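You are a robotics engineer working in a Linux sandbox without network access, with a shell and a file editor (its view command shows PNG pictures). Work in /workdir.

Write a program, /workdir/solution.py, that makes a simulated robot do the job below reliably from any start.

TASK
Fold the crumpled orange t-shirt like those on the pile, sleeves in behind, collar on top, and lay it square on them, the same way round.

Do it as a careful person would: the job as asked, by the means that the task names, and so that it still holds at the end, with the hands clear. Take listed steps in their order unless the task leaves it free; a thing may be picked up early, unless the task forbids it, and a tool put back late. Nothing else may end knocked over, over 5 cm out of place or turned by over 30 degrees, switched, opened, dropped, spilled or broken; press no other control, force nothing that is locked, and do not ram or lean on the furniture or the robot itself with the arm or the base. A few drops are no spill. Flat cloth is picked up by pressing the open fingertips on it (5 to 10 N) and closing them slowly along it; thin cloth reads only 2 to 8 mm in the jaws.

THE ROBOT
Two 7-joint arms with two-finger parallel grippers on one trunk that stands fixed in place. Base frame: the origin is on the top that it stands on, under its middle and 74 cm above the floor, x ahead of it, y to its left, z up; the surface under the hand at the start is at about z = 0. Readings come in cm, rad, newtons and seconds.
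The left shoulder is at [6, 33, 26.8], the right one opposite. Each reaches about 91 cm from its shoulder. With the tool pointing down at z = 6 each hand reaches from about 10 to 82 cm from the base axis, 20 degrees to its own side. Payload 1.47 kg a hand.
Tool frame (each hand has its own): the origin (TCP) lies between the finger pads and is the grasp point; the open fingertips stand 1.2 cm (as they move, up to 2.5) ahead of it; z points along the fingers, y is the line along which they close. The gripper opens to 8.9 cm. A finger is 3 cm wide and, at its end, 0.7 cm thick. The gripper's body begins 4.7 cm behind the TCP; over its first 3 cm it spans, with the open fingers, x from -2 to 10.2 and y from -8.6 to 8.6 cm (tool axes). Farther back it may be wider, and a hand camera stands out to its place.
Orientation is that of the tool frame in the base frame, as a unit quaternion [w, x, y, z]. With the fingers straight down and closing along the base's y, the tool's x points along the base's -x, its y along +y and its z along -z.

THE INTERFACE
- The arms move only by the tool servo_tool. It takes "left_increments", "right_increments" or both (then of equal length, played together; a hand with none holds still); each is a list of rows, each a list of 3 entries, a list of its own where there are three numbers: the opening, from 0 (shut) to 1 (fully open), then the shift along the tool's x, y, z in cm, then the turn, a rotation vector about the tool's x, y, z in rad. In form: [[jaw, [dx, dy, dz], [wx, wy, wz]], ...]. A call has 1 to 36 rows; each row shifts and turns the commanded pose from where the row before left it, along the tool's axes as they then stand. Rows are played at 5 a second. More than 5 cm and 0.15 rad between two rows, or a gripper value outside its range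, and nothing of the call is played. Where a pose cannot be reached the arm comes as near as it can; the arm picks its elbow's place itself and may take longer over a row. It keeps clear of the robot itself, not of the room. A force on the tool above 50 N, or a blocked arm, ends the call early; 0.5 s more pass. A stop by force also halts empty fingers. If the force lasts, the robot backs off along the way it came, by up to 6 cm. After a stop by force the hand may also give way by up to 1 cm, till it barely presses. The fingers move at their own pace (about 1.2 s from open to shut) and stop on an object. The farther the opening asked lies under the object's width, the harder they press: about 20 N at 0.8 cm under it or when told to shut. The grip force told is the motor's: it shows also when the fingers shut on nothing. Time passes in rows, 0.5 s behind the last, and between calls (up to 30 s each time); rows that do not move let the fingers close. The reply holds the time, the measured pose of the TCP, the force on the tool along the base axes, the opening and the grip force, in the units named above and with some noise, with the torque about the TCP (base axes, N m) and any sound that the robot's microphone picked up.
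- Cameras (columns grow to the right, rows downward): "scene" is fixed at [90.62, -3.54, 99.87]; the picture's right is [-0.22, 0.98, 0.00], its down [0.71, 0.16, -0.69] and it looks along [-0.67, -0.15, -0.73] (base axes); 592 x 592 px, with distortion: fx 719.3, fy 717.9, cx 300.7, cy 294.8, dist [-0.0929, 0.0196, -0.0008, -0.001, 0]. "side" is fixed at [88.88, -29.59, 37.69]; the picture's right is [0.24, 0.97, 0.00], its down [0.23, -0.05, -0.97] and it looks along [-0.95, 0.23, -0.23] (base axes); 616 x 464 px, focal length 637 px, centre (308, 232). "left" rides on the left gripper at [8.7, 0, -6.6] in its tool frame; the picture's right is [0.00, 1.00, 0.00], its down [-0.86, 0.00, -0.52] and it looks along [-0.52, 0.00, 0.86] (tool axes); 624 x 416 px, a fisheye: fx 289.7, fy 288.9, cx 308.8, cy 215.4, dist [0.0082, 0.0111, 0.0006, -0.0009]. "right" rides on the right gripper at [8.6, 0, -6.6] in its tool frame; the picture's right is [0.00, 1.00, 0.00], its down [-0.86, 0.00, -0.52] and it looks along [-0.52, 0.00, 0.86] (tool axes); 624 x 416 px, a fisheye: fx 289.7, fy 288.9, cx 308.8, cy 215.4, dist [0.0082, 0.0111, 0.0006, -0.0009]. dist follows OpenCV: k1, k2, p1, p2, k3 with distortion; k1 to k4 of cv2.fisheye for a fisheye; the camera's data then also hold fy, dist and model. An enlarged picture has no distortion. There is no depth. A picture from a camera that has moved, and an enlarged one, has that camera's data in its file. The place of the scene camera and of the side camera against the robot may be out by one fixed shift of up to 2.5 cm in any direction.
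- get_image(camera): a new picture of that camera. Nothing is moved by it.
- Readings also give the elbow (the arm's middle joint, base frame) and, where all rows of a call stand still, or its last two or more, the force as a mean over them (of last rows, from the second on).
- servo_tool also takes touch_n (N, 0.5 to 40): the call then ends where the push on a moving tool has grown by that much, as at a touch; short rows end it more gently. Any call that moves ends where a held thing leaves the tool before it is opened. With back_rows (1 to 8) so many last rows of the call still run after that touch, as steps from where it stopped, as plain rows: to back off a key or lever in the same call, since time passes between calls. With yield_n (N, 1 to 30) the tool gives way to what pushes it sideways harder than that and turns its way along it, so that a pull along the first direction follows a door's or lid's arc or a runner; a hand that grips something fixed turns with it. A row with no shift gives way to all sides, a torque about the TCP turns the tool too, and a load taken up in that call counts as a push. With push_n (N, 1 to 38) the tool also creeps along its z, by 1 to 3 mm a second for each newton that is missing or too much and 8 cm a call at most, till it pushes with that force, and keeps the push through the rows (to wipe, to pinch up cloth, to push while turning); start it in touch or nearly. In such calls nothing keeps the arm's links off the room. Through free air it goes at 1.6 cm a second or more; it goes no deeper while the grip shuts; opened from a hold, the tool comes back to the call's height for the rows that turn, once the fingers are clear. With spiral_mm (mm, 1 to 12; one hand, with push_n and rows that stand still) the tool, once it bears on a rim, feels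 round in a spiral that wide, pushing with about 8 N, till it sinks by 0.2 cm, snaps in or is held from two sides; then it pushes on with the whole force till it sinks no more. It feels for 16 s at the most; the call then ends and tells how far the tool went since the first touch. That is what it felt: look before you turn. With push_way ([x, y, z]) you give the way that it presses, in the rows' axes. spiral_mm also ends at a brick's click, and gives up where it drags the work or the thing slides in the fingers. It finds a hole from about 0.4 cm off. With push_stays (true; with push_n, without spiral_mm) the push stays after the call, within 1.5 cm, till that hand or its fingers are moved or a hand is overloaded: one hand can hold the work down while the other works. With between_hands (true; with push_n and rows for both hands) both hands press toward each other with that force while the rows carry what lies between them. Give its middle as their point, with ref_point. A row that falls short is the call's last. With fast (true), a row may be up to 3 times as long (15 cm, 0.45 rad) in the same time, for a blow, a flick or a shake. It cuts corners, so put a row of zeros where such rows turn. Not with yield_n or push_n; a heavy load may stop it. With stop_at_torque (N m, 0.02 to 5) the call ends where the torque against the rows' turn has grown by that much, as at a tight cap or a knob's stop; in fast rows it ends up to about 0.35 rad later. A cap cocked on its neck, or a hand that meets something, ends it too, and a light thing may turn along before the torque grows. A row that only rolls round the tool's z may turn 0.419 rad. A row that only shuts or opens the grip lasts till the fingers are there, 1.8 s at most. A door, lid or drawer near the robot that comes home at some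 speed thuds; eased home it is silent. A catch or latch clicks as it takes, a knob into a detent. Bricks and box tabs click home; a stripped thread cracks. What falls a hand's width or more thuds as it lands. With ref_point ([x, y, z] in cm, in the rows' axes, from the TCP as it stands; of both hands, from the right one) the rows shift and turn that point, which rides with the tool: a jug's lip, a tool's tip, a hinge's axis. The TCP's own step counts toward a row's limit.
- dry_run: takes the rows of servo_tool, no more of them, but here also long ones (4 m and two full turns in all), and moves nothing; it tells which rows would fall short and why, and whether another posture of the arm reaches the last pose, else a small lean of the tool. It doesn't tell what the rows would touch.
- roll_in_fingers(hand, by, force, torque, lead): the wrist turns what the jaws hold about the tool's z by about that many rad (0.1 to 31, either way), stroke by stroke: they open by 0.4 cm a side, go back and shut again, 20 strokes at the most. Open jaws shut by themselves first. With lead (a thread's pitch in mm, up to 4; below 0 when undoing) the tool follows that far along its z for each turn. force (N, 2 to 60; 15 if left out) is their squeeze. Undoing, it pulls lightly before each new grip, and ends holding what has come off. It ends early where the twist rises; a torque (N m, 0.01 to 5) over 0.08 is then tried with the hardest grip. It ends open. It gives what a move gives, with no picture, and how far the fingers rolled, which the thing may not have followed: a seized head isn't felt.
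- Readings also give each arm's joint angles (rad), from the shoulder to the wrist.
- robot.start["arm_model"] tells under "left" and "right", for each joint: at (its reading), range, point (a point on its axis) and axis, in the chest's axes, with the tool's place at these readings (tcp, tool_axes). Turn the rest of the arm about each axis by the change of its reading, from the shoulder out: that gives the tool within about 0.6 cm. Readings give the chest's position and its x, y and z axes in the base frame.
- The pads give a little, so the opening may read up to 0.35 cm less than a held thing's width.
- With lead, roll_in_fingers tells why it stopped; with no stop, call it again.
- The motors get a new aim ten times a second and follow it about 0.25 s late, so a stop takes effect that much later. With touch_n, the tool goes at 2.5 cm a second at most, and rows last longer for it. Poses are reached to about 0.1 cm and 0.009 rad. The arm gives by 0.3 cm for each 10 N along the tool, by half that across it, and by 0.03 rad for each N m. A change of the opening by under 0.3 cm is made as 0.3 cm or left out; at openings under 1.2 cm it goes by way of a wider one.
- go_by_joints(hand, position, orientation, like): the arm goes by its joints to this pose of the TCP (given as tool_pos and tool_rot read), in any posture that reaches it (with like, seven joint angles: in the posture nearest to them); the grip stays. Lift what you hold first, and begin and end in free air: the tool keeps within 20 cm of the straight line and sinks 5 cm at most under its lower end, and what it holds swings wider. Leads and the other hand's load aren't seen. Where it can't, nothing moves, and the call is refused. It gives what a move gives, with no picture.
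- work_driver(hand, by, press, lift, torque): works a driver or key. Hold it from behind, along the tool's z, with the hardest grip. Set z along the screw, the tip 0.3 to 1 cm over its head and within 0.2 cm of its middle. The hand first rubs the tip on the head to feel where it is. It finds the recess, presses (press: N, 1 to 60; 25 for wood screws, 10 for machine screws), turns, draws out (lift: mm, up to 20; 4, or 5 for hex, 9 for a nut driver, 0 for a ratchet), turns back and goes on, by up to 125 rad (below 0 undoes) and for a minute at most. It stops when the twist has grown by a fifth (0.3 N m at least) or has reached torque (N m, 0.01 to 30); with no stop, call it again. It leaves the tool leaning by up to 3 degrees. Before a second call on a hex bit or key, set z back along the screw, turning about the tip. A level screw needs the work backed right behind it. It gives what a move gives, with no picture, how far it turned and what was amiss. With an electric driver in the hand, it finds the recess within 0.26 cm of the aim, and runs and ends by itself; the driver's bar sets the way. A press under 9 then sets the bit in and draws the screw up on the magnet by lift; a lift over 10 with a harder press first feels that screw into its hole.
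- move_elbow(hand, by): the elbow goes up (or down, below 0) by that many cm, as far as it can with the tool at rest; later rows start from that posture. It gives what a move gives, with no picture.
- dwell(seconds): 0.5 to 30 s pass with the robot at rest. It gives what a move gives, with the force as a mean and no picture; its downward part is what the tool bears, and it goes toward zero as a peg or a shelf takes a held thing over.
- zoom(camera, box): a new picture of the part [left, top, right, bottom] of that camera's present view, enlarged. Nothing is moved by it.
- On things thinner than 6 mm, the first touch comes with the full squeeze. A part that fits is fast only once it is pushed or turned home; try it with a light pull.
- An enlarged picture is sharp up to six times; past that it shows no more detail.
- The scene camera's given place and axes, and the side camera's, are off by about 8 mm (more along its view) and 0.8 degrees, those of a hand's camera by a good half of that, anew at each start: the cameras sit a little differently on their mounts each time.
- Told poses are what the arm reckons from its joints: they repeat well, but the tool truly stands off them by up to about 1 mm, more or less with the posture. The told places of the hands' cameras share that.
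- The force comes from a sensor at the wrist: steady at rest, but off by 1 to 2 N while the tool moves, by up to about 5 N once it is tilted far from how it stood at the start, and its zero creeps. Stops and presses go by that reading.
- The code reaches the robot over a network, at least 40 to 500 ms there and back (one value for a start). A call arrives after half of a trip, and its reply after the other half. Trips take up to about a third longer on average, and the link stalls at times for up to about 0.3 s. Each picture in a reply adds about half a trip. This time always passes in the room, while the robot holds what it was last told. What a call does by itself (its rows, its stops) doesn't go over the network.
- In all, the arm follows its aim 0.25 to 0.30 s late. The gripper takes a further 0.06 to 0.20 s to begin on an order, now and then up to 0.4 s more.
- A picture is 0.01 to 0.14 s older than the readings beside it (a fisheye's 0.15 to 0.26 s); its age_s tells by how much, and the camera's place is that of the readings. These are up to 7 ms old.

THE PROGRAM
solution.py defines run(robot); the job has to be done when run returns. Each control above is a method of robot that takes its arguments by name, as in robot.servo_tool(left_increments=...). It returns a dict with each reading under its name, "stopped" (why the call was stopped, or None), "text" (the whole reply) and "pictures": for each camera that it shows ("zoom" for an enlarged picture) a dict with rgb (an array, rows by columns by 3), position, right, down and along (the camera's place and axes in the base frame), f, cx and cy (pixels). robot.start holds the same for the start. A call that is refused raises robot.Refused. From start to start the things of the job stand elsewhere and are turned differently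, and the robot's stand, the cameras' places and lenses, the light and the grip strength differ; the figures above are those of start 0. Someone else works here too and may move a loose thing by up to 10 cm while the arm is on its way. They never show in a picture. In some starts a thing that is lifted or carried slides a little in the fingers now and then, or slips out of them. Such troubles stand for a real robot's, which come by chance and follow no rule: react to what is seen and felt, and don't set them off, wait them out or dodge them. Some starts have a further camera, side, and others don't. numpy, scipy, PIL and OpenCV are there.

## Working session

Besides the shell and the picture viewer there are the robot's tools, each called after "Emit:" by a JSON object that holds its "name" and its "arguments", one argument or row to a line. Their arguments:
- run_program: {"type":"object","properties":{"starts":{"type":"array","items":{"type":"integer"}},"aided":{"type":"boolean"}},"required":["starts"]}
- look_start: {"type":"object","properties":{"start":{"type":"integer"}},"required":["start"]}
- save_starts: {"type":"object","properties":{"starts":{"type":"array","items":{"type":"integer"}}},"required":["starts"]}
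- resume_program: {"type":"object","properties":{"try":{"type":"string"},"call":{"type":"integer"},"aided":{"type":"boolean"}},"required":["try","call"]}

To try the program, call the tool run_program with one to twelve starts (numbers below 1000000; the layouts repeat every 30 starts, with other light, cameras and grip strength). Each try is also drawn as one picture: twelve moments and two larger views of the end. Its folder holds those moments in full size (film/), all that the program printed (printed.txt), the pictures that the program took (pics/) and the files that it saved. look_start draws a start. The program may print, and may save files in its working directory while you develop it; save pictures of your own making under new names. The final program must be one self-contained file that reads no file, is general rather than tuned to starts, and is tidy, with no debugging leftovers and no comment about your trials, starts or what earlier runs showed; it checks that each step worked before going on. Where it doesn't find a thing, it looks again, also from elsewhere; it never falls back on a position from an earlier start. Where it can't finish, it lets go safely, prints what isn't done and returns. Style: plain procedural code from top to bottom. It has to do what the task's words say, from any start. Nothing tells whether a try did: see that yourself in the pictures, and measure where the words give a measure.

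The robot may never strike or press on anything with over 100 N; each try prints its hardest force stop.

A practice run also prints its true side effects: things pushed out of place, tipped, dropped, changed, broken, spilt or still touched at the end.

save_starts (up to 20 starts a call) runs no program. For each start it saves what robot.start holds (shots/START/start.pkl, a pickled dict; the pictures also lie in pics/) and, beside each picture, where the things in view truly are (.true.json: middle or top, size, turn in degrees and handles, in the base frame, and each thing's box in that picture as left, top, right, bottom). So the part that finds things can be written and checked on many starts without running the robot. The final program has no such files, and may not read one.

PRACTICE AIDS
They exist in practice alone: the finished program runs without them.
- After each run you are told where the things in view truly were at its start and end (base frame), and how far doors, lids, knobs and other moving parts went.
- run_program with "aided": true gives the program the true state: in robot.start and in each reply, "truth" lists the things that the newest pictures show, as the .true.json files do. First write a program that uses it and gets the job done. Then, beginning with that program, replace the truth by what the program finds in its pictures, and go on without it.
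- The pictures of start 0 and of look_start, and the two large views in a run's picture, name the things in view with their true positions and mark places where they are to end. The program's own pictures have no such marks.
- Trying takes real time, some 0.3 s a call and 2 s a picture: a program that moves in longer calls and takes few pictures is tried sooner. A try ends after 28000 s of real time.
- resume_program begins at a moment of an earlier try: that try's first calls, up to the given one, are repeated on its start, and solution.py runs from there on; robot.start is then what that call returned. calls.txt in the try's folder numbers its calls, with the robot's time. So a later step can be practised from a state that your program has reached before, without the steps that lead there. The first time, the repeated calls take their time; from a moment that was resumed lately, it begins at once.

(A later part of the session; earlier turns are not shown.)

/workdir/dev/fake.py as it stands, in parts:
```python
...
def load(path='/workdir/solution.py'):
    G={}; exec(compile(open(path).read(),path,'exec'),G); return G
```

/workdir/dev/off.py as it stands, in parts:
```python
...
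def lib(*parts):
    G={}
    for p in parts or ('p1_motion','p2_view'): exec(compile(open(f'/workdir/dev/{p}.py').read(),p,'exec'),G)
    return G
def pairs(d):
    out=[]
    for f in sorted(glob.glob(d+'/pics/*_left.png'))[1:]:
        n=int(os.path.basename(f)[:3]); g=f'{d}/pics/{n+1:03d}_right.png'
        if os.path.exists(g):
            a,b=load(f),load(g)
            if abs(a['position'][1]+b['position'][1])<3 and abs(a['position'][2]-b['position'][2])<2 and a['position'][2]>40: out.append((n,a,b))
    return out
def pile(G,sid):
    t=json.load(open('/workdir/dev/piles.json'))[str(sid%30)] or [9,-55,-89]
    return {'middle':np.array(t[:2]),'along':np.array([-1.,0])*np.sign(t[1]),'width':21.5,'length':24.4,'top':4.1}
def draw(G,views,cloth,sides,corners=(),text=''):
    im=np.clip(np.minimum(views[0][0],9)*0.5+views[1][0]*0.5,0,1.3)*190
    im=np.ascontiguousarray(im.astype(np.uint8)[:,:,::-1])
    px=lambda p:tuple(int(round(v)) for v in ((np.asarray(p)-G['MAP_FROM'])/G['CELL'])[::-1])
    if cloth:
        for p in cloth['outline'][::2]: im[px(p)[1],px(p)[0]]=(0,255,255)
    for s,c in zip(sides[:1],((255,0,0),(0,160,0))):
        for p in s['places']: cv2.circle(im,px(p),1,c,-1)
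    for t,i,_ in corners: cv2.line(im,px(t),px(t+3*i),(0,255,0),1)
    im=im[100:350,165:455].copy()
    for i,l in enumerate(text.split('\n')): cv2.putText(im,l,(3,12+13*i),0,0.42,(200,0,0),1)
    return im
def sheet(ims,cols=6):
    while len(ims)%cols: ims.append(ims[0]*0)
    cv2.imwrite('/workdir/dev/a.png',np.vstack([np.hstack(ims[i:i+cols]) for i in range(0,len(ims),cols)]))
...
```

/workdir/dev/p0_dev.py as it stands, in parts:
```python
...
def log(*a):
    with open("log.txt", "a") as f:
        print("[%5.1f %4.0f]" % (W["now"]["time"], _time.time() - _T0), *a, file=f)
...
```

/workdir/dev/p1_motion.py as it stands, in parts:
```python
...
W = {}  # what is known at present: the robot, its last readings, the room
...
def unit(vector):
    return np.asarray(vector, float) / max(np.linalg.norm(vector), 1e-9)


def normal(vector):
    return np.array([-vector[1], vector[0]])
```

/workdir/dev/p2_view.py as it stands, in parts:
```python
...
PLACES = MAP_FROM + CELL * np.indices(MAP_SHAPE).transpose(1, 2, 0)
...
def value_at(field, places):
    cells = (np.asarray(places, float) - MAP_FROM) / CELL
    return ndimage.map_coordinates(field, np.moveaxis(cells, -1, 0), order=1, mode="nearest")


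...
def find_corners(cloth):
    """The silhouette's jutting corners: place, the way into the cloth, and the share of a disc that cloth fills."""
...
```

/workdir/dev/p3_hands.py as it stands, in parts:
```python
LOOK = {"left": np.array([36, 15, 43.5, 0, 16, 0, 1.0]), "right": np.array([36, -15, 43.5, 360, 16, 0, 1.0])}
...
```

View /workdir/runs/008_start27/film.png

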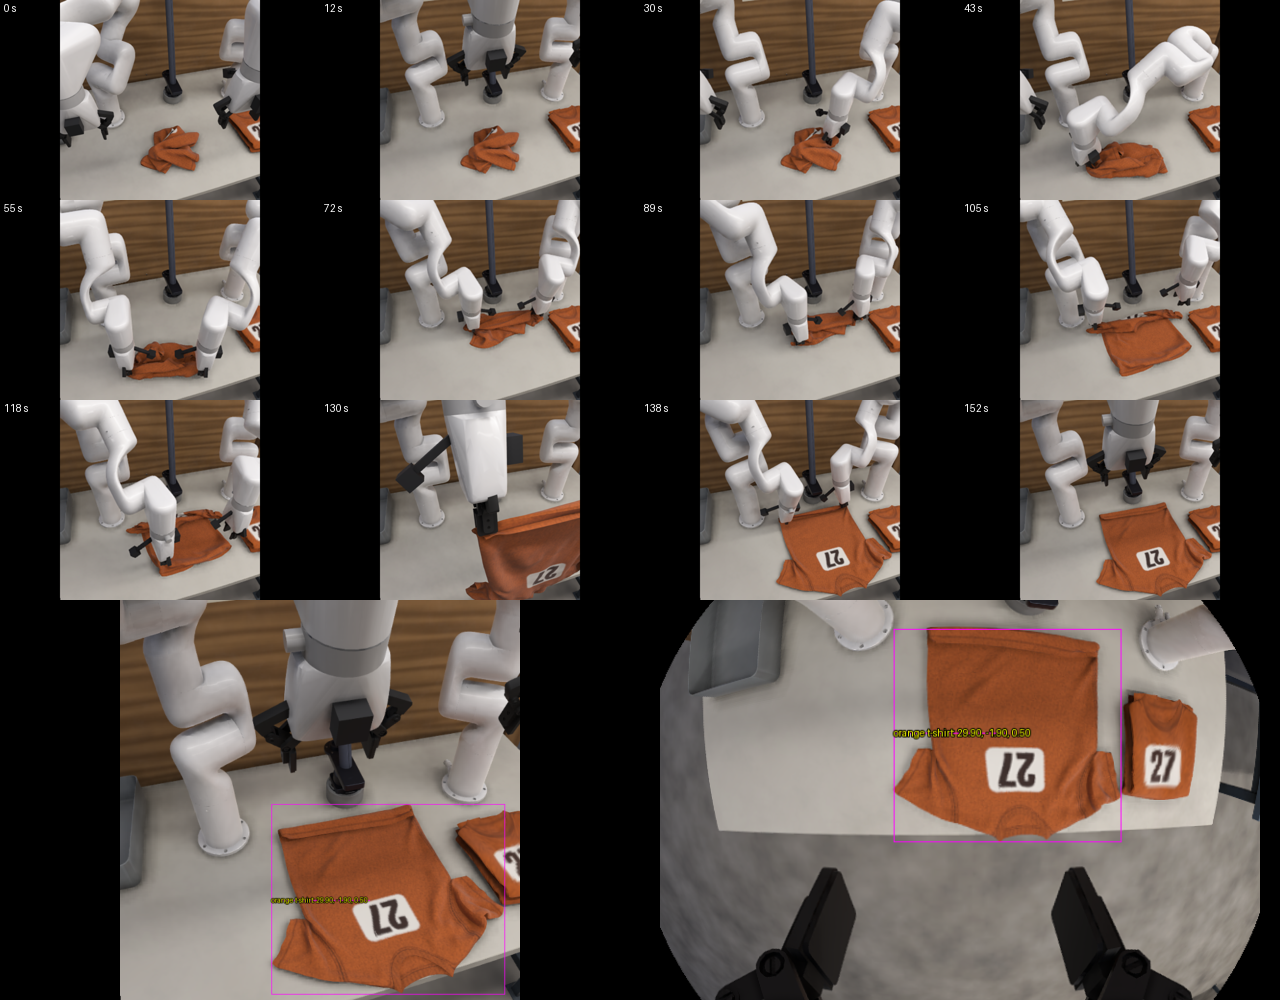

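```bash
cd /workdir; cat > dev/data.py <<'E'
"""Labelled silhouettes from LOOK pictures: data.py RUN... -> dev/data.pkl"""
import sys,glob,re,ast,pickle,os,numpy as np
sys.path.insert(0,'/workdir/dev'); import off
G=off.lib(); W=G['W']; out=pickle.load(open('/workdir/dev/data.pkl','rb')) if os.path.exists('/workdir/dev/data.pkl') else []
for run in sys.argv[1:]:
  out=[o for o in out if not o['name'].startswith(run)]
  for d in sorted(glob.glob(f'/workdir/runs/{run}_*'),key=lambda d:int(d.split('start')[-1])):
    sid=int(d.split('start')[-1]); W['pile']=off.pile(G,sid)
    looks=[l for l in open(d+'/log.txt') if ' LOOK ' in l]; ps=off.pairs(d)
    W['end'],W['board']=G['find_table_end']([G['top_view'](p,0.5) for p in ps[0][1:]])
    last=None
    for l,(n,a,b) in zip(looks,ps[1:]):
        views=[G['top_view'](p,0.5) for p in (a,b)]; c=G['find_cloth'](views)
        m=re.search(r"\{'own_corners.*\}",l); t=np.array(ast.literal_eval(m.group(0))['own_corners']) if m else np.zeros((4,3))
        if last is not None and np.abs(t-last).max()<0.5 and m: continue
        last=t; c['depth']=c['depth'].astype(np.float16)
        out.append(dict(name='%s/%d/%s'%(run,sid,l.split('LOOK')[1].split()[0]),cloth=c,true=t,end=W['end'],board=W['board'],im=off.draw(G,views,None,[])))
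pickle.dump(out,open('/workdir/dev/data.pkl','wb')); print(len(out))
E
python3 dev/data.py 007; cat > /tmp/h.py <<'E'
import sys,pickle,numpy as np
sys.path.insert(0,'/workdir/dev'); import off
G=off.lib(); W=G['W']; globals().update({k:G[k] for k in('unit','normal','value_at','find_corners','edge_along')})
rows=[]
for o in pickle.load(open('/workdir/dev/data.pkl','rb')):
    c=o['cloth']; c['depth']=c['depth'].astype(np.float32); W['end']=o['end']; ks=find_corners(c)
    lab=lambda p:'+'.join(n for n,t in zip(['H0','H1','S1','S0'],o['true']) if np.linalg.norm(t[:2]-p)<4.5) or '-'
    for i,(a,ai,sa) in enumerate(ks):
        for b,bi,sb in ks[:i]:
            L=np.linalg.norm(a-b)
            if not 22<L<38: continue
            n=normal(unit(a-b)); n=n*np.sign((c['middle']-a)@n)
            dev=value_at(c['depth'],np.linspace(a,b,20))
            sq=[value_at(c['depth'],p+np.arange(2,11)[:,None]*n).mean() for p in(a,b)]
            deep=np.max((c['outline']-a)@n)
            if np.abs(dev).mean()<1.6: rows.append((np.abs(dev).mean()+0.4*np.abs(sq).sum()+abs(L-33)/6,o['name'],lab(a),lab(b),L,np.abs(dev).mean(),*sq,sa,sb,deep,c['area']))
for r in sorted(rows)[:60]: print('%.2f %-9s %-6s %-6s L%.1f dev%.1f sq %.1f %.1f sh %.2f %.2f deep %.0f a%d'%r)
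E
python3 /tmp/h.py
```

```text
83
0.90 007/27/8  -      -      L33.1 dev0.7 sq 0.4 -0.1 sh 0.31 0.29 deep 27 a944
0.98 007/27/6  -      -      L33.4 dev0.6 sq 0.4 -0.4 sh 0.31 0.28 deep 26 a909
1.09 007/14/7  H1     H0     L32.6 dev0.5 sq 1.3 -0.1 sh 0.31 0.28 deep 29 a1040
1.09 007/23/7  H1     H0     L32.5 dev0.8 sq 0.2 -0.2 sh 0.33 0.29 deep 25 a855
1.33 007/3/5   -      -      L33.0 dev0.2 sq 2.4 0.3 sh 0.31 0.21 deep 19 a676
1.43 007/3/3   -      H0     L30.6 dev0.9 sq 0.0 -0.2 sh 0.42 0.33 deep 15 a401
1.57 007/14/6  -      -      L36.6 dev0.4 sq 1.3 0.1 sh 0.39 0.38 deep 22 a668
1.76 007/20/8  -      -      L33.0 dev0.6 sq 2.4 0.5 sh 0.40 0.32 deep 24 a766
1.78 007/7/4   -      -      L31.9 dev0.5 sq 1.1 1.5 sh 0.37 0.28 deep 17 a433
1.86 007/27/2  -      -      L32.1 dev1.2 sq -0.5 -0.8 sh 0.38 0.27 deep 14 a405
1.95 007/27/3  -      -      L30.9 dev0.4 sq 1.6 1.4 sh 0.38 0.36 deep 18 a482
1.96 007/20/3  -      H0     L34.3 dev1.1 sq -0.2 1.3 sh 0.42 0.33 deep 18 a565
1.97 007/0/4   -      -      L34.0 dev0.3 sq 3.0 0.6 sh 0.42 0.32 deep 19 a639
2.02 007/20/8  -      -      L28.1 dev0.1 sq 2.2 -0.5 sh 0.40 0.23 deep 24 a766
2.09 007/14/9  -      S0     L34.1 dev1.2 sq -0.9 -0.9 sh 0.36 0.29 deep 33 a701
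2.10 007/3/6   -      -      L33.6 dev1.4 sq 0.9 0.6 sh 0.34 0.30 deep 14 a504
2.11 007/14/5  -      H0     L33.6 dev0.8 sq -1.3 1.7 sh 0.32 0.30 deep 21 a692
2.13 007/4/4   -      H0     L24.1 dev0.5 sq 0.3 0.2 sh 0.34 0.32 deep 34 a531
2.21 007/13/6  H0     H1+S1  L30.2 dev0.3 sq 1.1 -2.5 sh 0.31 0.27 deep 30 a561
2.28 007/14/9  S1     S0     L30.0 dev0.6 sq 2.7 -0.3 sh 0.31 0.29 deep 32 a701
2.35 007/13/4  H0     H1+S1  L28.5 dev0.3 sq 1.8 1.4 sh 0.32 0.30 deep 25 a702
2.42 007/14/7  -      H1     L27.3 dev0.8 sq -0.2 1.5 sh 0.42 0.31 deep 47 a1040
2.45 007/5/6   S1     H1+S0  L29.5 dev0.5 sq 1.8 1.7 sh 0.39 0.32 deep 30 a675
2.46 007/4/5   H1     H0     L27.1 dev1.2 sq -0.3 0.4 sh 0.32 0.31 deep 43 a1321
2.52 007/7/5   -      -      L31.7 dev0.8 sq 1.1 -2.6 sh 0.39 0.27 deep 20 a560
2.52 007/23/5  H1     S1     L32.6 dev0.4 sq 1.2 -3.8 sh 0.30 0.21 deep 26 a532
2.53 007/3/5   H0     S1     L35.4 dev1.1 sq 2.5 -0.1 sh 0.33 0.24 deep 18 a676
2.53 007/7/4   H0+S0  H1     L29.3 dev0.8 sq -0.1 2.7 sh 0.36 0.33 deep 19 a433
2.56 007/4/6   H1     H0     L26.5 dev1.1 sq 0.5 -0.3 sh 0.31 0.29 deep 39 a1069
2.58 007/13/5  H0     H1+S1  L29.0 dev0.4 sq 1.3 -2.3 sh 0.31 0.27 deep 32 a579
2.60 007/20/8  H0     -      L33.0 dev1.5 sq -2.1 -0.7 sh 0.30 0.23 deep 22 a766
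2.66 007/14/5  -      S0     L34.4 dev1.4 sq 2.0 0.7 sh 0.35 0.30 deep 21 a692
2.66 007/20/9  H0     -      L24.3 dev0.4 sq 0.2 1.8 sh 0.34 0.32 deep 45 a1019
2.67 007/13/7  H1     H0     L24.9 dev0.6 sq 0.7 1.1 sh 0.31 0.31 deep 45 a1314
2.70 007/4/7   S1     S0     L32.8 dev1.5 sq 1.9 -0.9 sh 0.41 0.30 deep 31 a777
2.71 007/0/3   -      -      L30.0 dev0.9 sq 2.9 0.5 sh 0.33 0.32 deep 19 a609
2.74 007/20/4  H0     -      L28.8 dev1.5 sq -0.5 -0.7 sh 0.30 0.26 deep 36 a647
2.75 007/20/5  -      S1     L31.3 dev0.6 sq 4.2 0.5 sh 0.38 0.33 deep 32 a938
2.76 007/14/4  -      S1     L27.7 dev0.6 sq 2.4 0.7 sh 0.29 0.29 deep 20 a523
2.78 007/20/3  -      -      L28.4 dev0.5 sq 0.2 3.6 sh 0.42 0.40 deep 19 a565
2.82 007/6/5   -      -      L33.7 dev1.6 sq 2.2 -0.7 sh 0.40 0.17 deep 42 a1109
2.82 007/20/4  -      -      L37.4 dev0.8 sq 2.5 0.7 sh 0.39 0.35 deep 27 a647
2.83 007/20/7  -      -      L24.8 dev1.3 sq -0.2 0.2 sh 0.34 0.32 deep 40 a1117
2.87 007/7/7   -      -      L37.9 dev1.1 sq 1.8 -0.5 sh 0.38 0.36 deep 24 a763
2.88 007/20/3  S0     -      L30.9 dev1.2 sq 1.9 1.5 sh 0.35 0.32 deep 18 a565
2.89 007/12/5  -      -      L29.1 dev0.8 sq 1.7 1.8 sh 0.39 0.33 deep 19 a668
2.91 007/3/4   H0     -      L34.7 dev1.2 sq 1.9 -1.6 sh 0.34 0.32 deep 13 a464
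2.92 007/7/4   -      -      L36.4 dev1.2 sq 0.7 -2.3 sh 0.37 0.25 deep 14 a433
2.93 007/5/4   -      -      L29.1 dev0.2 sq 2.5 2.7 sh 0.39 0.38 deep 18 a599
2.95 007/12/6  -      H0     L25.3 dev0.6 sq 2.1 0.5 sh 0.32 0.29 deep 43 a1300
2.95 007/7/6   -      -      L22.4 dev0.7 sq -0.6 -0.6 sh 0.34 0.23 deep 21 a566
2.95 007/5/3   -      -      L33.6 dev1.3 sq -2.6 1.3 sh 0.30 0.29 deep 20 a613
2.96 007/5/5   -      -      L31.8 dev1.3 sq 2.8 -0.7 sh 0.42 0.38 deep 31 a1020
2.98 007/5/5   -      H0     L25.5 dev0.6 sq 1.7 1.0 sh 0.42 0.32 deep 32 a1020
2.99 007/23/4  -      -      L29.6 dev0.8 sq 3.7 0.3 sh 0.38 0.31 deep 16 a469
3.02 007/20/6  -      S1     L36.1 dev1.3 sq -2.0 1.1 sh 0.33 0.29 deep 40 a1082
3.03 007/5/5   H1     -      L29.7 dev0.4 sq 3.8 1.4 sh 0.40 0.38 deep 36 a1020
3.07 007/6/6   -      -      L36.0 dev0.5 sq 2.5 -2.7 sh 0.41 0.37 deep 22 a626
3.07 007/4/9   H1     S1     L35.8 dev0.8 sq 2.2 2.2 sh 0.36 0.34 deep 19 a636
3.08 007/5/6   H1+S0  H0     L31.6 dev0.3 sq 2.7 -3.6 sh 0.32 0.17 deep 36 a675
```

```bash
cd /workdir; python3 - <<'E'
s=open('dev/off.py').read()
s=s.replace("""n=int(os.path.basename(f)[:3]); g=f'{d}/pics/{n+1:03d}_right.png'
        if os.path.exists(g):""","""n=int(os.path.basename(f).split('_')[0]); g=([x for x in (f'{d}/pics/{n+k:03d}_right.png' for k in (1,2)) if os.path.exists(x)]+[''])[0]
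        if g:""")
open('dev/off.py','w').write(s)
s=open('dev/data.py').read()
s=s.replace("zip(looks,ps[1:])","zip(looks,ps[1:] if len(ps)==len(looks)+1 else print(d,len(ps),len(looks)) or ps[-len(looks):])")
open('dev/data.py','w').write(s)
E
python3 dev/data.py 007; cat > /tmp/v.py <<'E'
import sys,pickle,numpy as np,cv2
sys.path.insert(0,'/workdir/dev'); import off
G=off.lib(); W=G['W']; ims=[]
px=lambda p:tuple(int(round(v)) for v in ((np.asarray(p)-G['MAP_FROM'])/G['CELL'])[::-1]-[165,100])
for o in pickle.load(open('/workdir/dev/data.pkl','rb')):
    if o['name'].endswith('/2'): continue
    c=o['cloth']; im=o['im'].copy()
    for t,i,s in G['find_corners'](c):
        if s<0.38: cv2.putText(im,'%d'%(s*100),px(t-4*i+[1,-2]),0,0.45,(0,90,0),1); cv2.circle(im,px(t),2,(0,255,0),-1)
    for n,t,col in zip('HHSS',o['true'],[(255,0,0),(255,0,0),(255,255,255),(255,255,255)]): cv2.circle(im,px(t[:2]),4,col,1)
    cv2.putText(im,o['name'][4:],(3,45),0,0.5,(200,0,0),1); ims.append(cv2.resize(im[30:225,10:285],None,fx=.8,fy=.8,interpolation=cv2.INTER_AREA))
off.sheet(ims,9)
E
python3 /tmp/v.py
```

```text
86
```

View /workdir/dev/a.png

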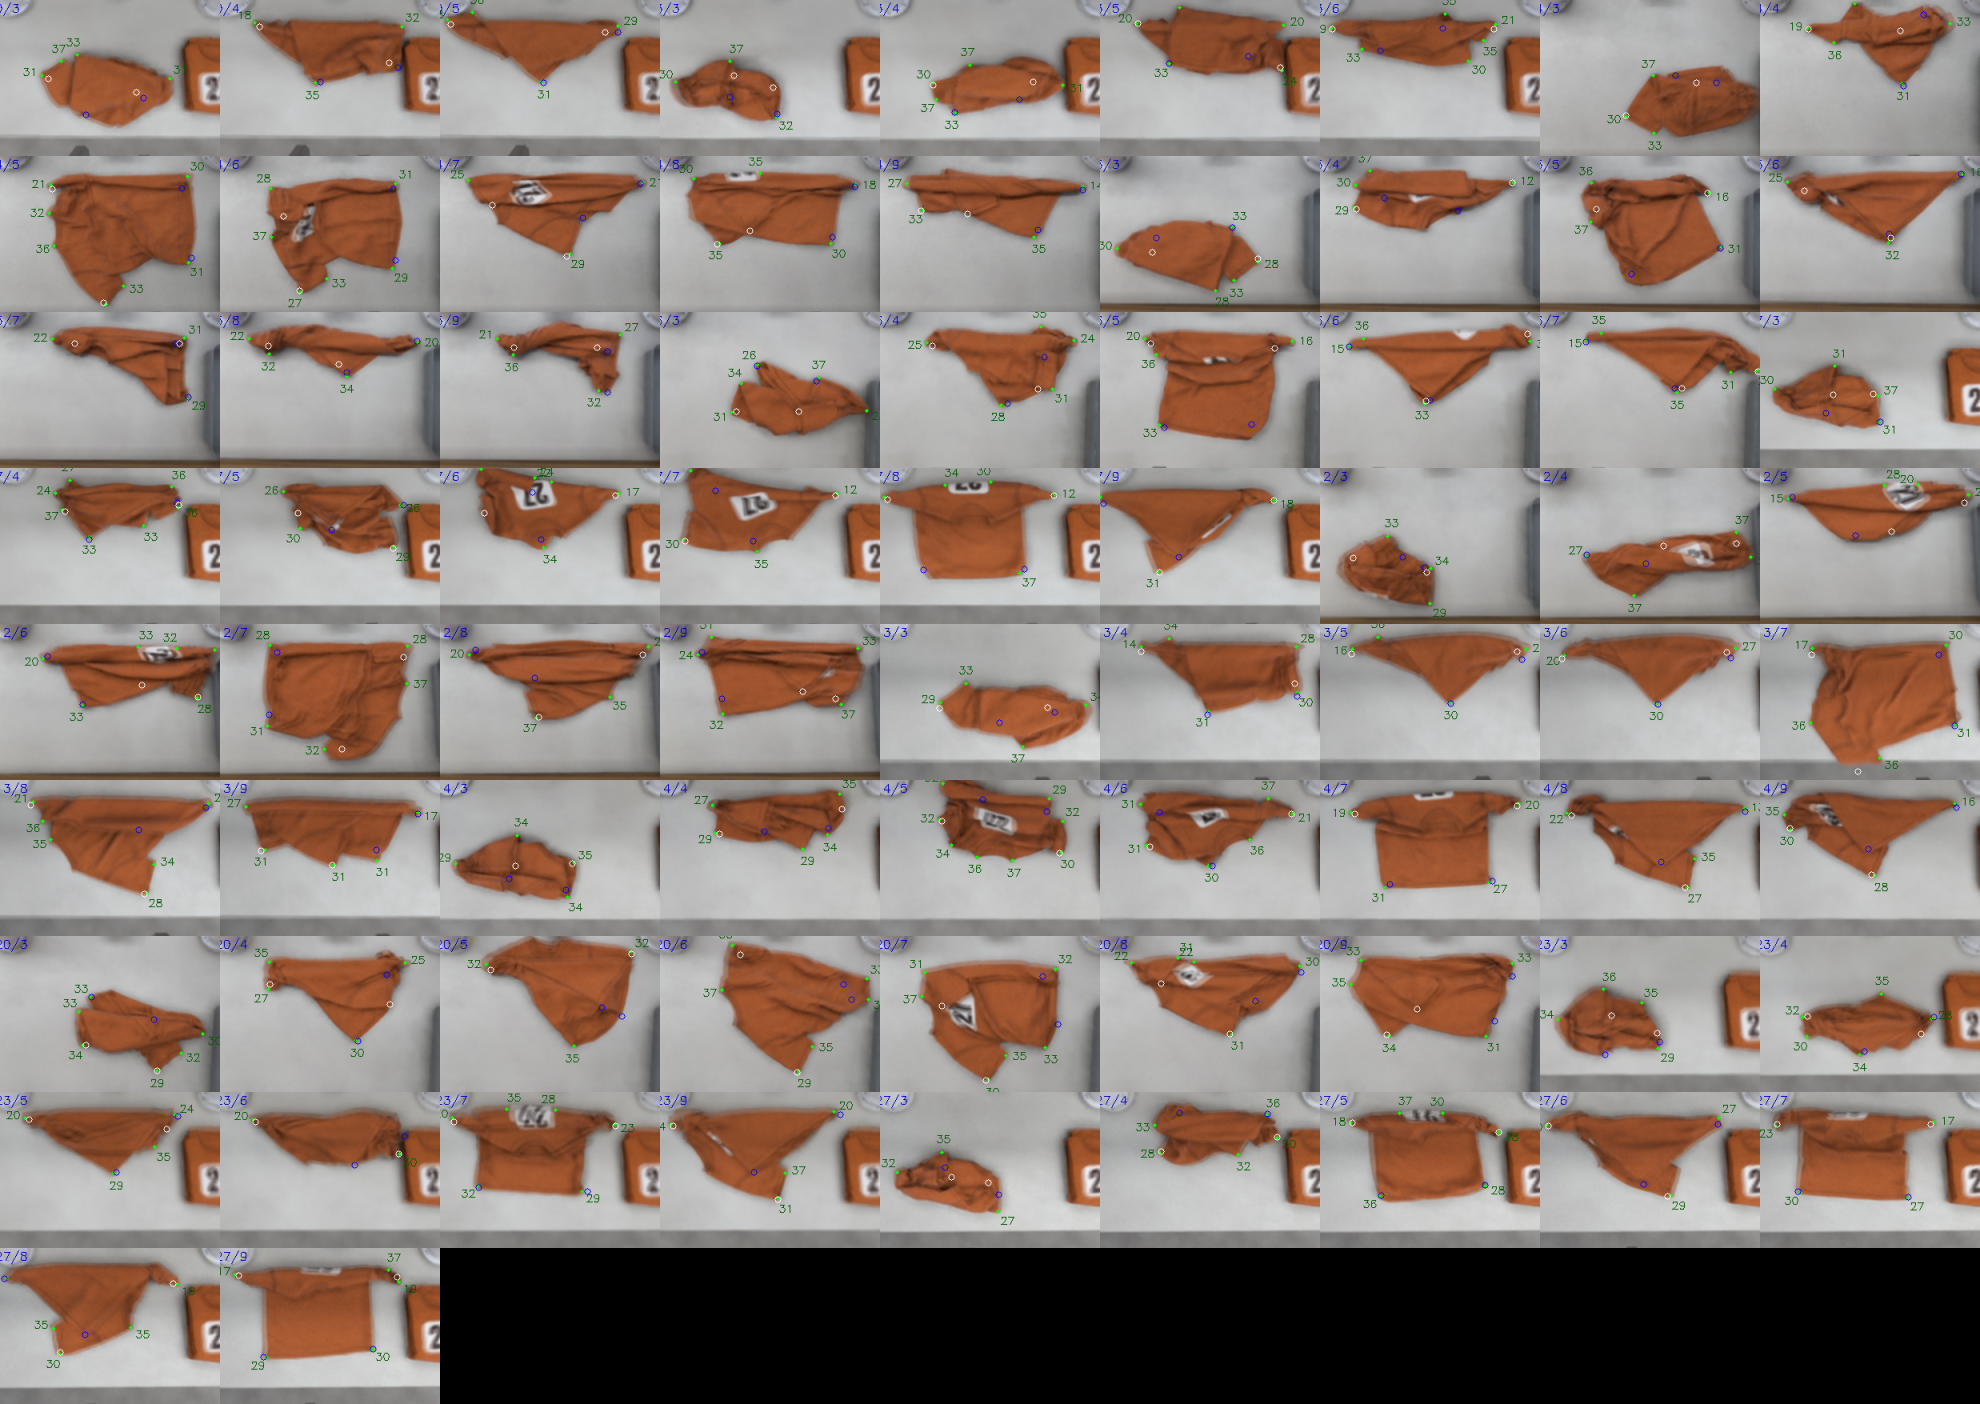

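```bash
cd /workdir; cat > /tmp/k.py <<'E'
import sys,pickle,numpy as np
sys.path.insert(0,'/workdir/dev'); import off
G=off.lib(); W=G['W']; globals().update({k:G[k] for k in('unit','normal','value_at','find_corners','edge_along','PLACES')})
for o in pickle.load(open('/workdir/dev/data.pkl','rb')):
    if not o['name'].endswith('/2'): continue
    c=o['cloth']; W['end']=o['end']; ks=find_corners(c); pts=PLACES[c['mask']]
    lab=lambda p:'+'.join(n for n,t in zip(['H0','H1','S1','S0'],o['true']) if np.linalg.norm(t[:2]-p)<4.5) or '-'
    print(o['name'],' | '.join('%s s%.2f s8 %.2f s11 %.2f d%.1f'%(lab(t),s,(np.linalg.norm(pts-t,axis=1)<8).sum()/16/201,(np.linalg.norm(pts-t,axis=1)<11).sum()/16/380,np.linalg.norm(t-c['middle'])) for t,i,s in ks[:4]))
E
python3 /tmp/k.py; sed -i 's/if np.abs(dev).mean()<1.6/if c["area"]>780 and np.abs(dev).mean()<1.8/; s/\[:60\]/[:48]/' /tmp/h.py; python3 /tmp/h.py
```

```text
007/0/2 - s0.25 s8 0.20 s11 0.23 d13.6 | S0 s0.27 s8 0.24 s11 0.23 d14.0 | - s0.32 s8 0.30 s11 0.28 d11.6 | - s0.32 s8 0.30 s11 0.30 d11.3
007/3/2 - s0.25 s8 0.20 s11 0.23 d13.9 | S0 s0.28 s8 0.25 s11 0.23 d14.2 | - s0.30 s8 0.29 s11 0.28 d11.8 | - s0.33 s8 0.29 s11 0.27 d12.1
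007/4/2 - s0.24 s8 0.21 s11 0.22 d14.3 | - s0.28 s8 0.34 s11 0.34 d11.8 | S0 s0.29 s8 0.24 s11 0.23 d14.5 | - s0.29 s8 0.29 s11 0.29 d12.0
007/5/2 - s0.22 s8 0.20 s11 0.22 d14.3 | S0 s0.28 s8 0.23 s11 0.23 d14.4 | - s0.29 s8 0.28 s11 0.28 d12.1 | - s0.30 s8 0.28 s11 0.26 d12.3
007/6/2 - s0.25 s8 0.21 s11 0.22 d14.2 | S0 s0.27 s8 0.23 s11 0.23 d14.7 | - s0.30 s8 0.29 s11 0.28 d12.1 | - s0.31 s8 0.30 s11 0.28 d12.0
007/7/2 - s0.24 s8 0.19 s11 0.22 d13.8 | S0 s0.27 s8 0.25 s11 0.23 d14.1 | - s0.32 s8 0.39 s11 0.37 d11.1 | - s0.32 s8 0.30 s11 0.27 d12.0
007/12/2 - s0.27 s8 0.22 s11 0.23 d14.2 | S0 s0.27 s8 0.23 s11 0.22 d14.8 | - s0.31 s8 0.29 s11 0.28 d12.3 | - s0.33 s8 0.31 s11 0.29 d11.9
007/13/2 - s0.24 s8 0.21 s11 0.23 d14.0 | S0 s0.30 s8 0.26 s11 0.24 d14.3 | - s0.32 s8 0.29 s11 0.26 d12.3 | - s0.33 s8 0.38 s11 0.37 d11.3
007/14/2 - s0.25 s8 0.20 s11 0.22 d14.1 | S0 s0.27 s8 0.24 s11 0.23 d14.5 | - s0.31 s8 0.29 s11 0.26 d12.3 | - s0.32 s8 0.30 s11 0.29 d11.8
007/20/2 - s0.23 s8 0.17 s11 0.20 d14.4 | S0 s0.28 s8 0.24 s11 0.23 d14.3 | - s0.31 s8 0.36 s11 0.35 d11.6 | - s0.31 s8 0.29 s11 0.29 d11.9
007/23/2 - s0.26 s8 0.22 s11 0.24 d13.5 | S0 s0.30 s8 0.25 s11 0.24 d13.9 | - s0.32 s8 0.29 s11 0.26 d12.1 | - s0.32 s8 0.30 s11 0.29 d11.6
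007/27/2 - s0.24 s8 0.19 s11 0.22 d13.7 | S0 s0.27 s8 0.24 s11 0.23 d14.0 | - s0.31 s8 0.30 s11 0.29 d11.6 | - s0.32 s8 0.38 s11 0.36 d11.1
0.90 007/27/9  H0     H1     L33.1 dev0.7 sq 0.4 -0.1 sh 0.31 0.29 deep 27 a944
0.98 007/27/7  H1     H0     L33.4 dev0.6 sq 0.4 -0.4 sh 0.31 0.28 deep 26 a909
1.09 007/14/7  H1     H0     L32.6 dev0.5 sq 1.3 -0.1 sh 0.31 0.28 deep 29 a1040
1.09 007/23/7  H1     H0     L32.5 dev0.8 sq 0.2 -0.2 sh 0.33 0.29 deep 25 a855
2.24 007/27/5  H1     H0     L33.2 dev1.7 sq 0.5 -0.6 sh 0.37 0.29 deep 26 a884
2.42 007/14/7  -      H1     L27.3 dev0.8 sq -0.2 1.5 sh 0.42 0.31 deep 47 a1040
2.46 007/4/5   H1     H0     L27.1 dev1.2 sq -0.3 0.4 sh 0.32 0.31 deep 43 a1321
2.56 007/4/6   H1     H0     L26.5 dev1.1 sq 0.5 -0.3 sh 0.31 0.29 deep 39 a1069
2.66 007/20/9  H0     -      L24.3 dev0.4 sq 0.2 1.8 sh 0.34 0.32 deep 45 a1019
2.67 007/13/7  H1     H0     L24.9 dev0.6 sq 0.7 1.1 sh 0.31 0.31 deep 45 a1314
2.67 007/4/6   -      S0     L33.6 dev1.8 sq -1.2 -0.7 sh 0.29 0.27 deep 38 a1069
2.75 007/20/5  -      S1     L31.3 dev0.6 sq 4.2 0.5 sh 0.38 0.33 deep 32 a938
2.82 007/6/5   -      -      L33.7 dev1.6 sq 2.2 -0.7 sh 0.40 0.17 deep 42 a1109
2.83 007/20/7  -      -      L24.8 dev1.3 sq -0.2 0.2 sh 0.34 0.32 deep 40 a1117
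2.95 007/12/7  H0     H1     L25.3 dev0.6 sq 2.1 0.5 sh 0.32 0.29 deep 43 a1300
2.96 007/5/5   -      -      L31.8 dev1.3 sq 2.8 -0.7 sh 0.42 0.38 deep 31 a1020
2.98 007/5/5   -      H0     L25.5 dev0.6 sq 1.7 1.0 sh 0.42 0.32 deep 32 a1020
3.02 007/20/6  -      S1     L36.1 dev1.3 sq -2.0 1.1 sh 0.33 0.29 deep 40 a1082
3.03 007/5/5   H1     -      L29.7 dev0.4 sq 3.8 1.4 sh 0.40 0.38 deep 36 a1020
3.10 007/4/8   S1     H1     L34.8 dev0.7 sq 3.8 1.3 sh 0.35 0.31 deep 22 a911
3.19 007/5/5   -      S0     L37.0 dev1.7 sq 1.2 -0.9 sh 0.37 0.17 deep 31 a1020
3.21 007/6/5   -      H0     L27.8 dev0.6 sq 3.8 0.5 sh 0.40 0.33 deep 34 a1109
3.21 007/14/8  -      S0     L29.1 dev1.2 sq -2.3 1.2 sh 0.41 0.28 deep 44 a805
3.26 007/12/9  S1     -      L37.3 dev0.5 sq 4.0 1.3 sh 0.37 0.33 deep 24 a937
3.36 007/27/7  S0     H0     L25.4 dev1.3 sq -0.7 1.3 sh 0.42 0.28 deep 44 a909
3.38 007/20/5  -      S0     L37.6 dev1.3 sq 2.8 -0.5 sh 0.35 0.32 deep 34 a938
3.41 007/5/5   -      -      L28.4 dev0.4 sq 3.5 2.0 sh 0.42 0.37 deep 33 a1020
3.48 007/7/8   H1     H0     L27.6 dev0.7 sq 3.1 1.7 sh 0.38 0.37 deep 29 a1001
3.49 007/5/5   H1     -      L32.5 dev1.7 sq 3.1 -1.3 sh 0.40 0.37 deep 34 a1020
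3.64 007/12/9  -      -      L24.4 dev1.3 sq 0.6 -1.5 sh 0.33 0.31 deep 45 a937
3.69 007/13/8  -      S1     L24.2 dev0.5 sq 4.2 -0.3 sh 0.39 0.29 deep 33 a946
3.74 007/14/7  -      -      L29.2 dev0.8 sq -0.8 4.8 sh 0.42 0.40 deep 29 a1040
3.74 007/12/9  -      -      L29.1 dev0.6 sq 5.0 1.3 sh 0.42 0.33 deep 24 a937
3.75 007/4/6   -      S0     L26.7 dev1.1 sq 4.0 -0.2 sh 0.39 0.27 deep 40 a1069
3.76 007/20/6  -      S1     L31.3 dev1.7 sq 2.5 1.9 sh 0.37 0.29 deep 42 a1082
3.76 007/27/7  S0     -      L28.8 dev0.8 sq -1.7 4.0 sh 0.42 0.38 deep 26 a909
3.78 007/27/7  S1     H1     L25.7 dev1.6 sq -0.5 2.0 sh 0.40 0.31 deep 45 a909
3.85 007/27/8  -      S1     L23.7 dev0.9 sq 2.8 -0.6 sh 0.36 0.31 deep 30 a793
3.98 007/14/8  -      S0     L23.4 dev0.5 sq 4.2 -0.6 sh 0.40 0.28 deep 30 a805
4.05 007/12/7  -      S1     L22.5 dev0.3 sq 4.9 0.2 sh 0.38 0.28 deep 43 a1300
4.11 007/23/9  S0     H0     L32.1 dev1.8 sq 2.6 -2.9 sh 0.32 0.20 deep 41 a807
4.12 007/27/9  S0     H0     L25.4 dev1.8 sq -0.5 2.2 sh 0.38 0.31 deep 47 a944
4.19 007/20/5  -      S1     L22.4 dev0.3 sq 4.7 0.7 sh 0.41 0.33 deep 32 a938
4.21 007/7/8   H1     S1     L28.9 dev1.7 sq 3.4 -1.2 sh 0.38 0.21 deep 46 a1001
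4.25 007/20/7  -      S0     L23.0 dev1.1 sq 3.4 -0.2 sh 0.38 0.31 deep 40 a1117
4.27 007/20/6  -      S1     L24.3 dev0.9 sq 4.1 -0.7 sh 0.40 0.29 deep 36 a1082
4.30 007/27/5  -      -      L26.8 dev1.1 sq -0.8 4.7 sh 0.41 0.37 deep 28 a884
4.31 007/4/5   -      S1     L24.4 dev1.1 sq 3.9 -0.6 sh 0.36 0.32 deep 46 a1321
```

```bash
cd /workdir; ls; ls dev; wc -l dev/*.py; cat dev/build.sh; cat dev/p0_dev.py
```

```text
dev
pics
runs
shots
solution.py
start0
a.png
a.py
b.png
build.sh
cam.py
data.pkl
data.py
e1.py
e2.py
e3.py
fake.py
kin.py
lib0.py
m_left.png
m_right.png
m_scene.png
mont.py
off.py
p0_dev.py
p1_motion.py
p2_old.py
p2_view.py
p3_hands.py
p4_steps.py
piles.json
replay.py
rows.py
sheet.py
state.py
sum.py
synth.py
variants.py
x1.py
    7 dev/a.py
   28 dev/cam.py
   18 dev/data.py
   21 dev/e1.py
   43 dev/e2.py
  176 dev/e3.py
   34 dev/fake.py
   15 dev/kin.py
  123 dev/lib0.py
   18 dev/mont.py
   45 dev/off.py
   45 dev/p0_dev.py
  288 dev/p1_motion.py
   47 dev/p2_old.py
  217 dev/p2_view.py
  185 dev/p3_hands.py
  363 dev/p4_steps.py
   18 dev/replay.py
   15 dev/rows.py
   14 dev/sheet.py
    6 dev/state.py
   20 dev/sum.py
   34 dev/synth.py
    1 dev/variants.py
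   46 dev/x1.py
 1827 total
cd /workdir; cat dev/p1_motion.py dev/p0_dev.py dev/variants.py dev/p2_view.py dev/p3_hands.py dev/p4_steps.py > solution.py; python3 -m py_compile solution.py && rm -rf __pycache__
import time as _time
_T0 = _time.time()
P = {"margin": 0.5, "closing": 3, "release": 0.45, "sleeve": 4.2, "hem": 3.4, "half": 4.0, "packet": 4.4, "lean": 25, "bend": 0.3, "drop": 1.8,
     "slack": 3.0, "wipe": 2.5, "flat": 0.8, "lax": 1.4, "over": 1.0, "lay lean": 45, "steps": 9}
VARIANTS = {}
def log(*a):
    with open("log.txt", "a") as f:
        print("[%5.1f %4.0f]" % (W["now"]["time"], _time.time() - _T0), *a, file=f)
def note_reply(paths=None):
    n = W["now"]
    log("   ", *["%s %s g%.2f F%s" % (h[0], np.round(pose_of(h)[:6], 1).tolist(), n[h + "_finger_gap"], n[h + "_ft_force"]) for h in (paths or HANDS)])
    for l in n["text"].split("\n"):
        if "reach" in l or "stopp" in l or "sound" in l or "heard" in l:
            log("    !!", l[:150])
def truth():
    for t in W.get("truth") or []:
        if t["name"] == "orange t-shirt":
            return {k: t.get(k) for k in ("own_corners", "neck", "top_z", "lies_open", "centre")}
def truth_now():
    if not W["robot"].start.get("truth") or not P.get("peek", 1):
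        return ""
    take_picture("scene")
    return truth()
def keep(name, image):
    W["kept"] = W.get("kept", 0) + 1
    cv2.imwrite("v%02d_%s.png" % (W["kept"], name), image[:, :, ::-1] if image.ndim == 3 else image)
def show(view, near=None):
    im = np.ascontiguousarray((np.clip(view, 0, 1.3) * 190).astype(np.uint8))
    if near is None:
        return im
    r, c = ((near - MAP_FROM) / CELL).astype(int) + 100
    return cv2.resize(np.pad(im, ((100, 100), (100, 100), (0, 0)))[r - 80:r + 80, c - 80:c + 80], (250, 250), interpolation=cv2.INTER_CUBIC)
def dev_look(views, cloth, side, box, stage):
    im = show((views[0][0] + views[1][0]) / 2)
    for p in side["places"][::2]:
        cv2.circle(im, tuple(int(round(v)) for v in ((p - MAP_FROM) / CELL)[::-1]), 1, (0, 0, 255), -1)
    im = im[100:350, 175:465].copy()
    cv2.putText(im, "c%.2f p%d %.1fx%.1f f%.2f" % (side["cost"], cloth["print"], box["width"], box["length"], box["fill"]), (3, 244), 0, 0.45, (0, 0, 200), 1)
    keep(stage, im)
    log("LOOK", W["kept"], stage, "area %d print %d cost %.2f" % (cloth["area"], cloth["print"], side["cost"]), side["misses"].round(1), {k: np.round(v, 2).tolist() for k, v in box.items()}, truth())
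def dev_setup(robot):
    p = np.array(robot.start["left_tool_pos"] + robot.start["right_tool_pos"])
    W["sid"] = int(np.argmin(np.linalg.norm(np.array(IDS) - p, axis=1)))
    P.update(VARIANTS.get(W["sid"], {}))
IDS = [[38.83, 5.23, 32.39, 40.5, -36.6, 28.96], [46.22, 2.26, 30.47, 34.26, -31.12, 35.69], [38.93, 4.39, 30.16, 45.87, -43.17, 28.98], [46.25, -1.87, 35.98, 42.48, -34.94, 30.66], [38.79, -5.26, 29.04, 41.56, -47.56, 34.35], [38.46, -7.33, 33.71, 40.67, -44.2, 28.57], [39.06, -2.67, 35.45, 37.1, -43.67, 30.26], [49.11, 1.58, 31.29, 42.64, -45.25, 32.78], [53.83, -2.22, 26.16, 42.32, -48.48, 32.9], [38.71, -5.88, 31.0, 37.78, -51.77, 35.28], [48.85, 3.41, 26.74, 44.14, -46.5, 28.18], [31.95, -2.87, 36.68, 40.65, -49.55, 29.57], [38.54, -6.91, 34.78, 41.8, -48.52, 27.9], [41.72, 20.03, 31.31, 36.69, -13.68, 36.27], [36.5, 14.16, 36.08, 42.66, -17.89, 27.89], [35.49, 16.52, 33.05, 36.28, -14.76, 32.55], [46.66, 20.85, 26.18, 42.69, -17.97, 27.01], [46.27, -1.86, 35.39, 34.18, -45.37, 34.69], [46.24, -2.01, 32.89, 40.37, -51.8, 31.95], [38.88, -4.73, 29.6, 41.49, -48.83, 29.57], [46.3, -1.92, 28.72, 31.49, -46.46, 28.82], [39.01, 3.44, 31.14, 36.56, -28.33, 35.58], [45.57, -8.14, 25.97, 33.25, -51.33, 36.75], [38.94, 4.31, 32.47, 45.03, -36.76, 27.5], [42.98, 17.11, 29.65, 44.12, -13.74, 27.5], [31.79, -3.89, 36.65, 38.27, -51.37, 35.12], [40.07, 23.19, 33.9, 41.42, -20.65, 31.22], [46.26, 2.81, 35.17, 38.05, -37.48, 30.49], [46.17, 3.2, 26.36, 33.98, -31.4, 35.17], [42.58, 18.07, 30.44, 37.66, -10.65, 36.11]]
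```

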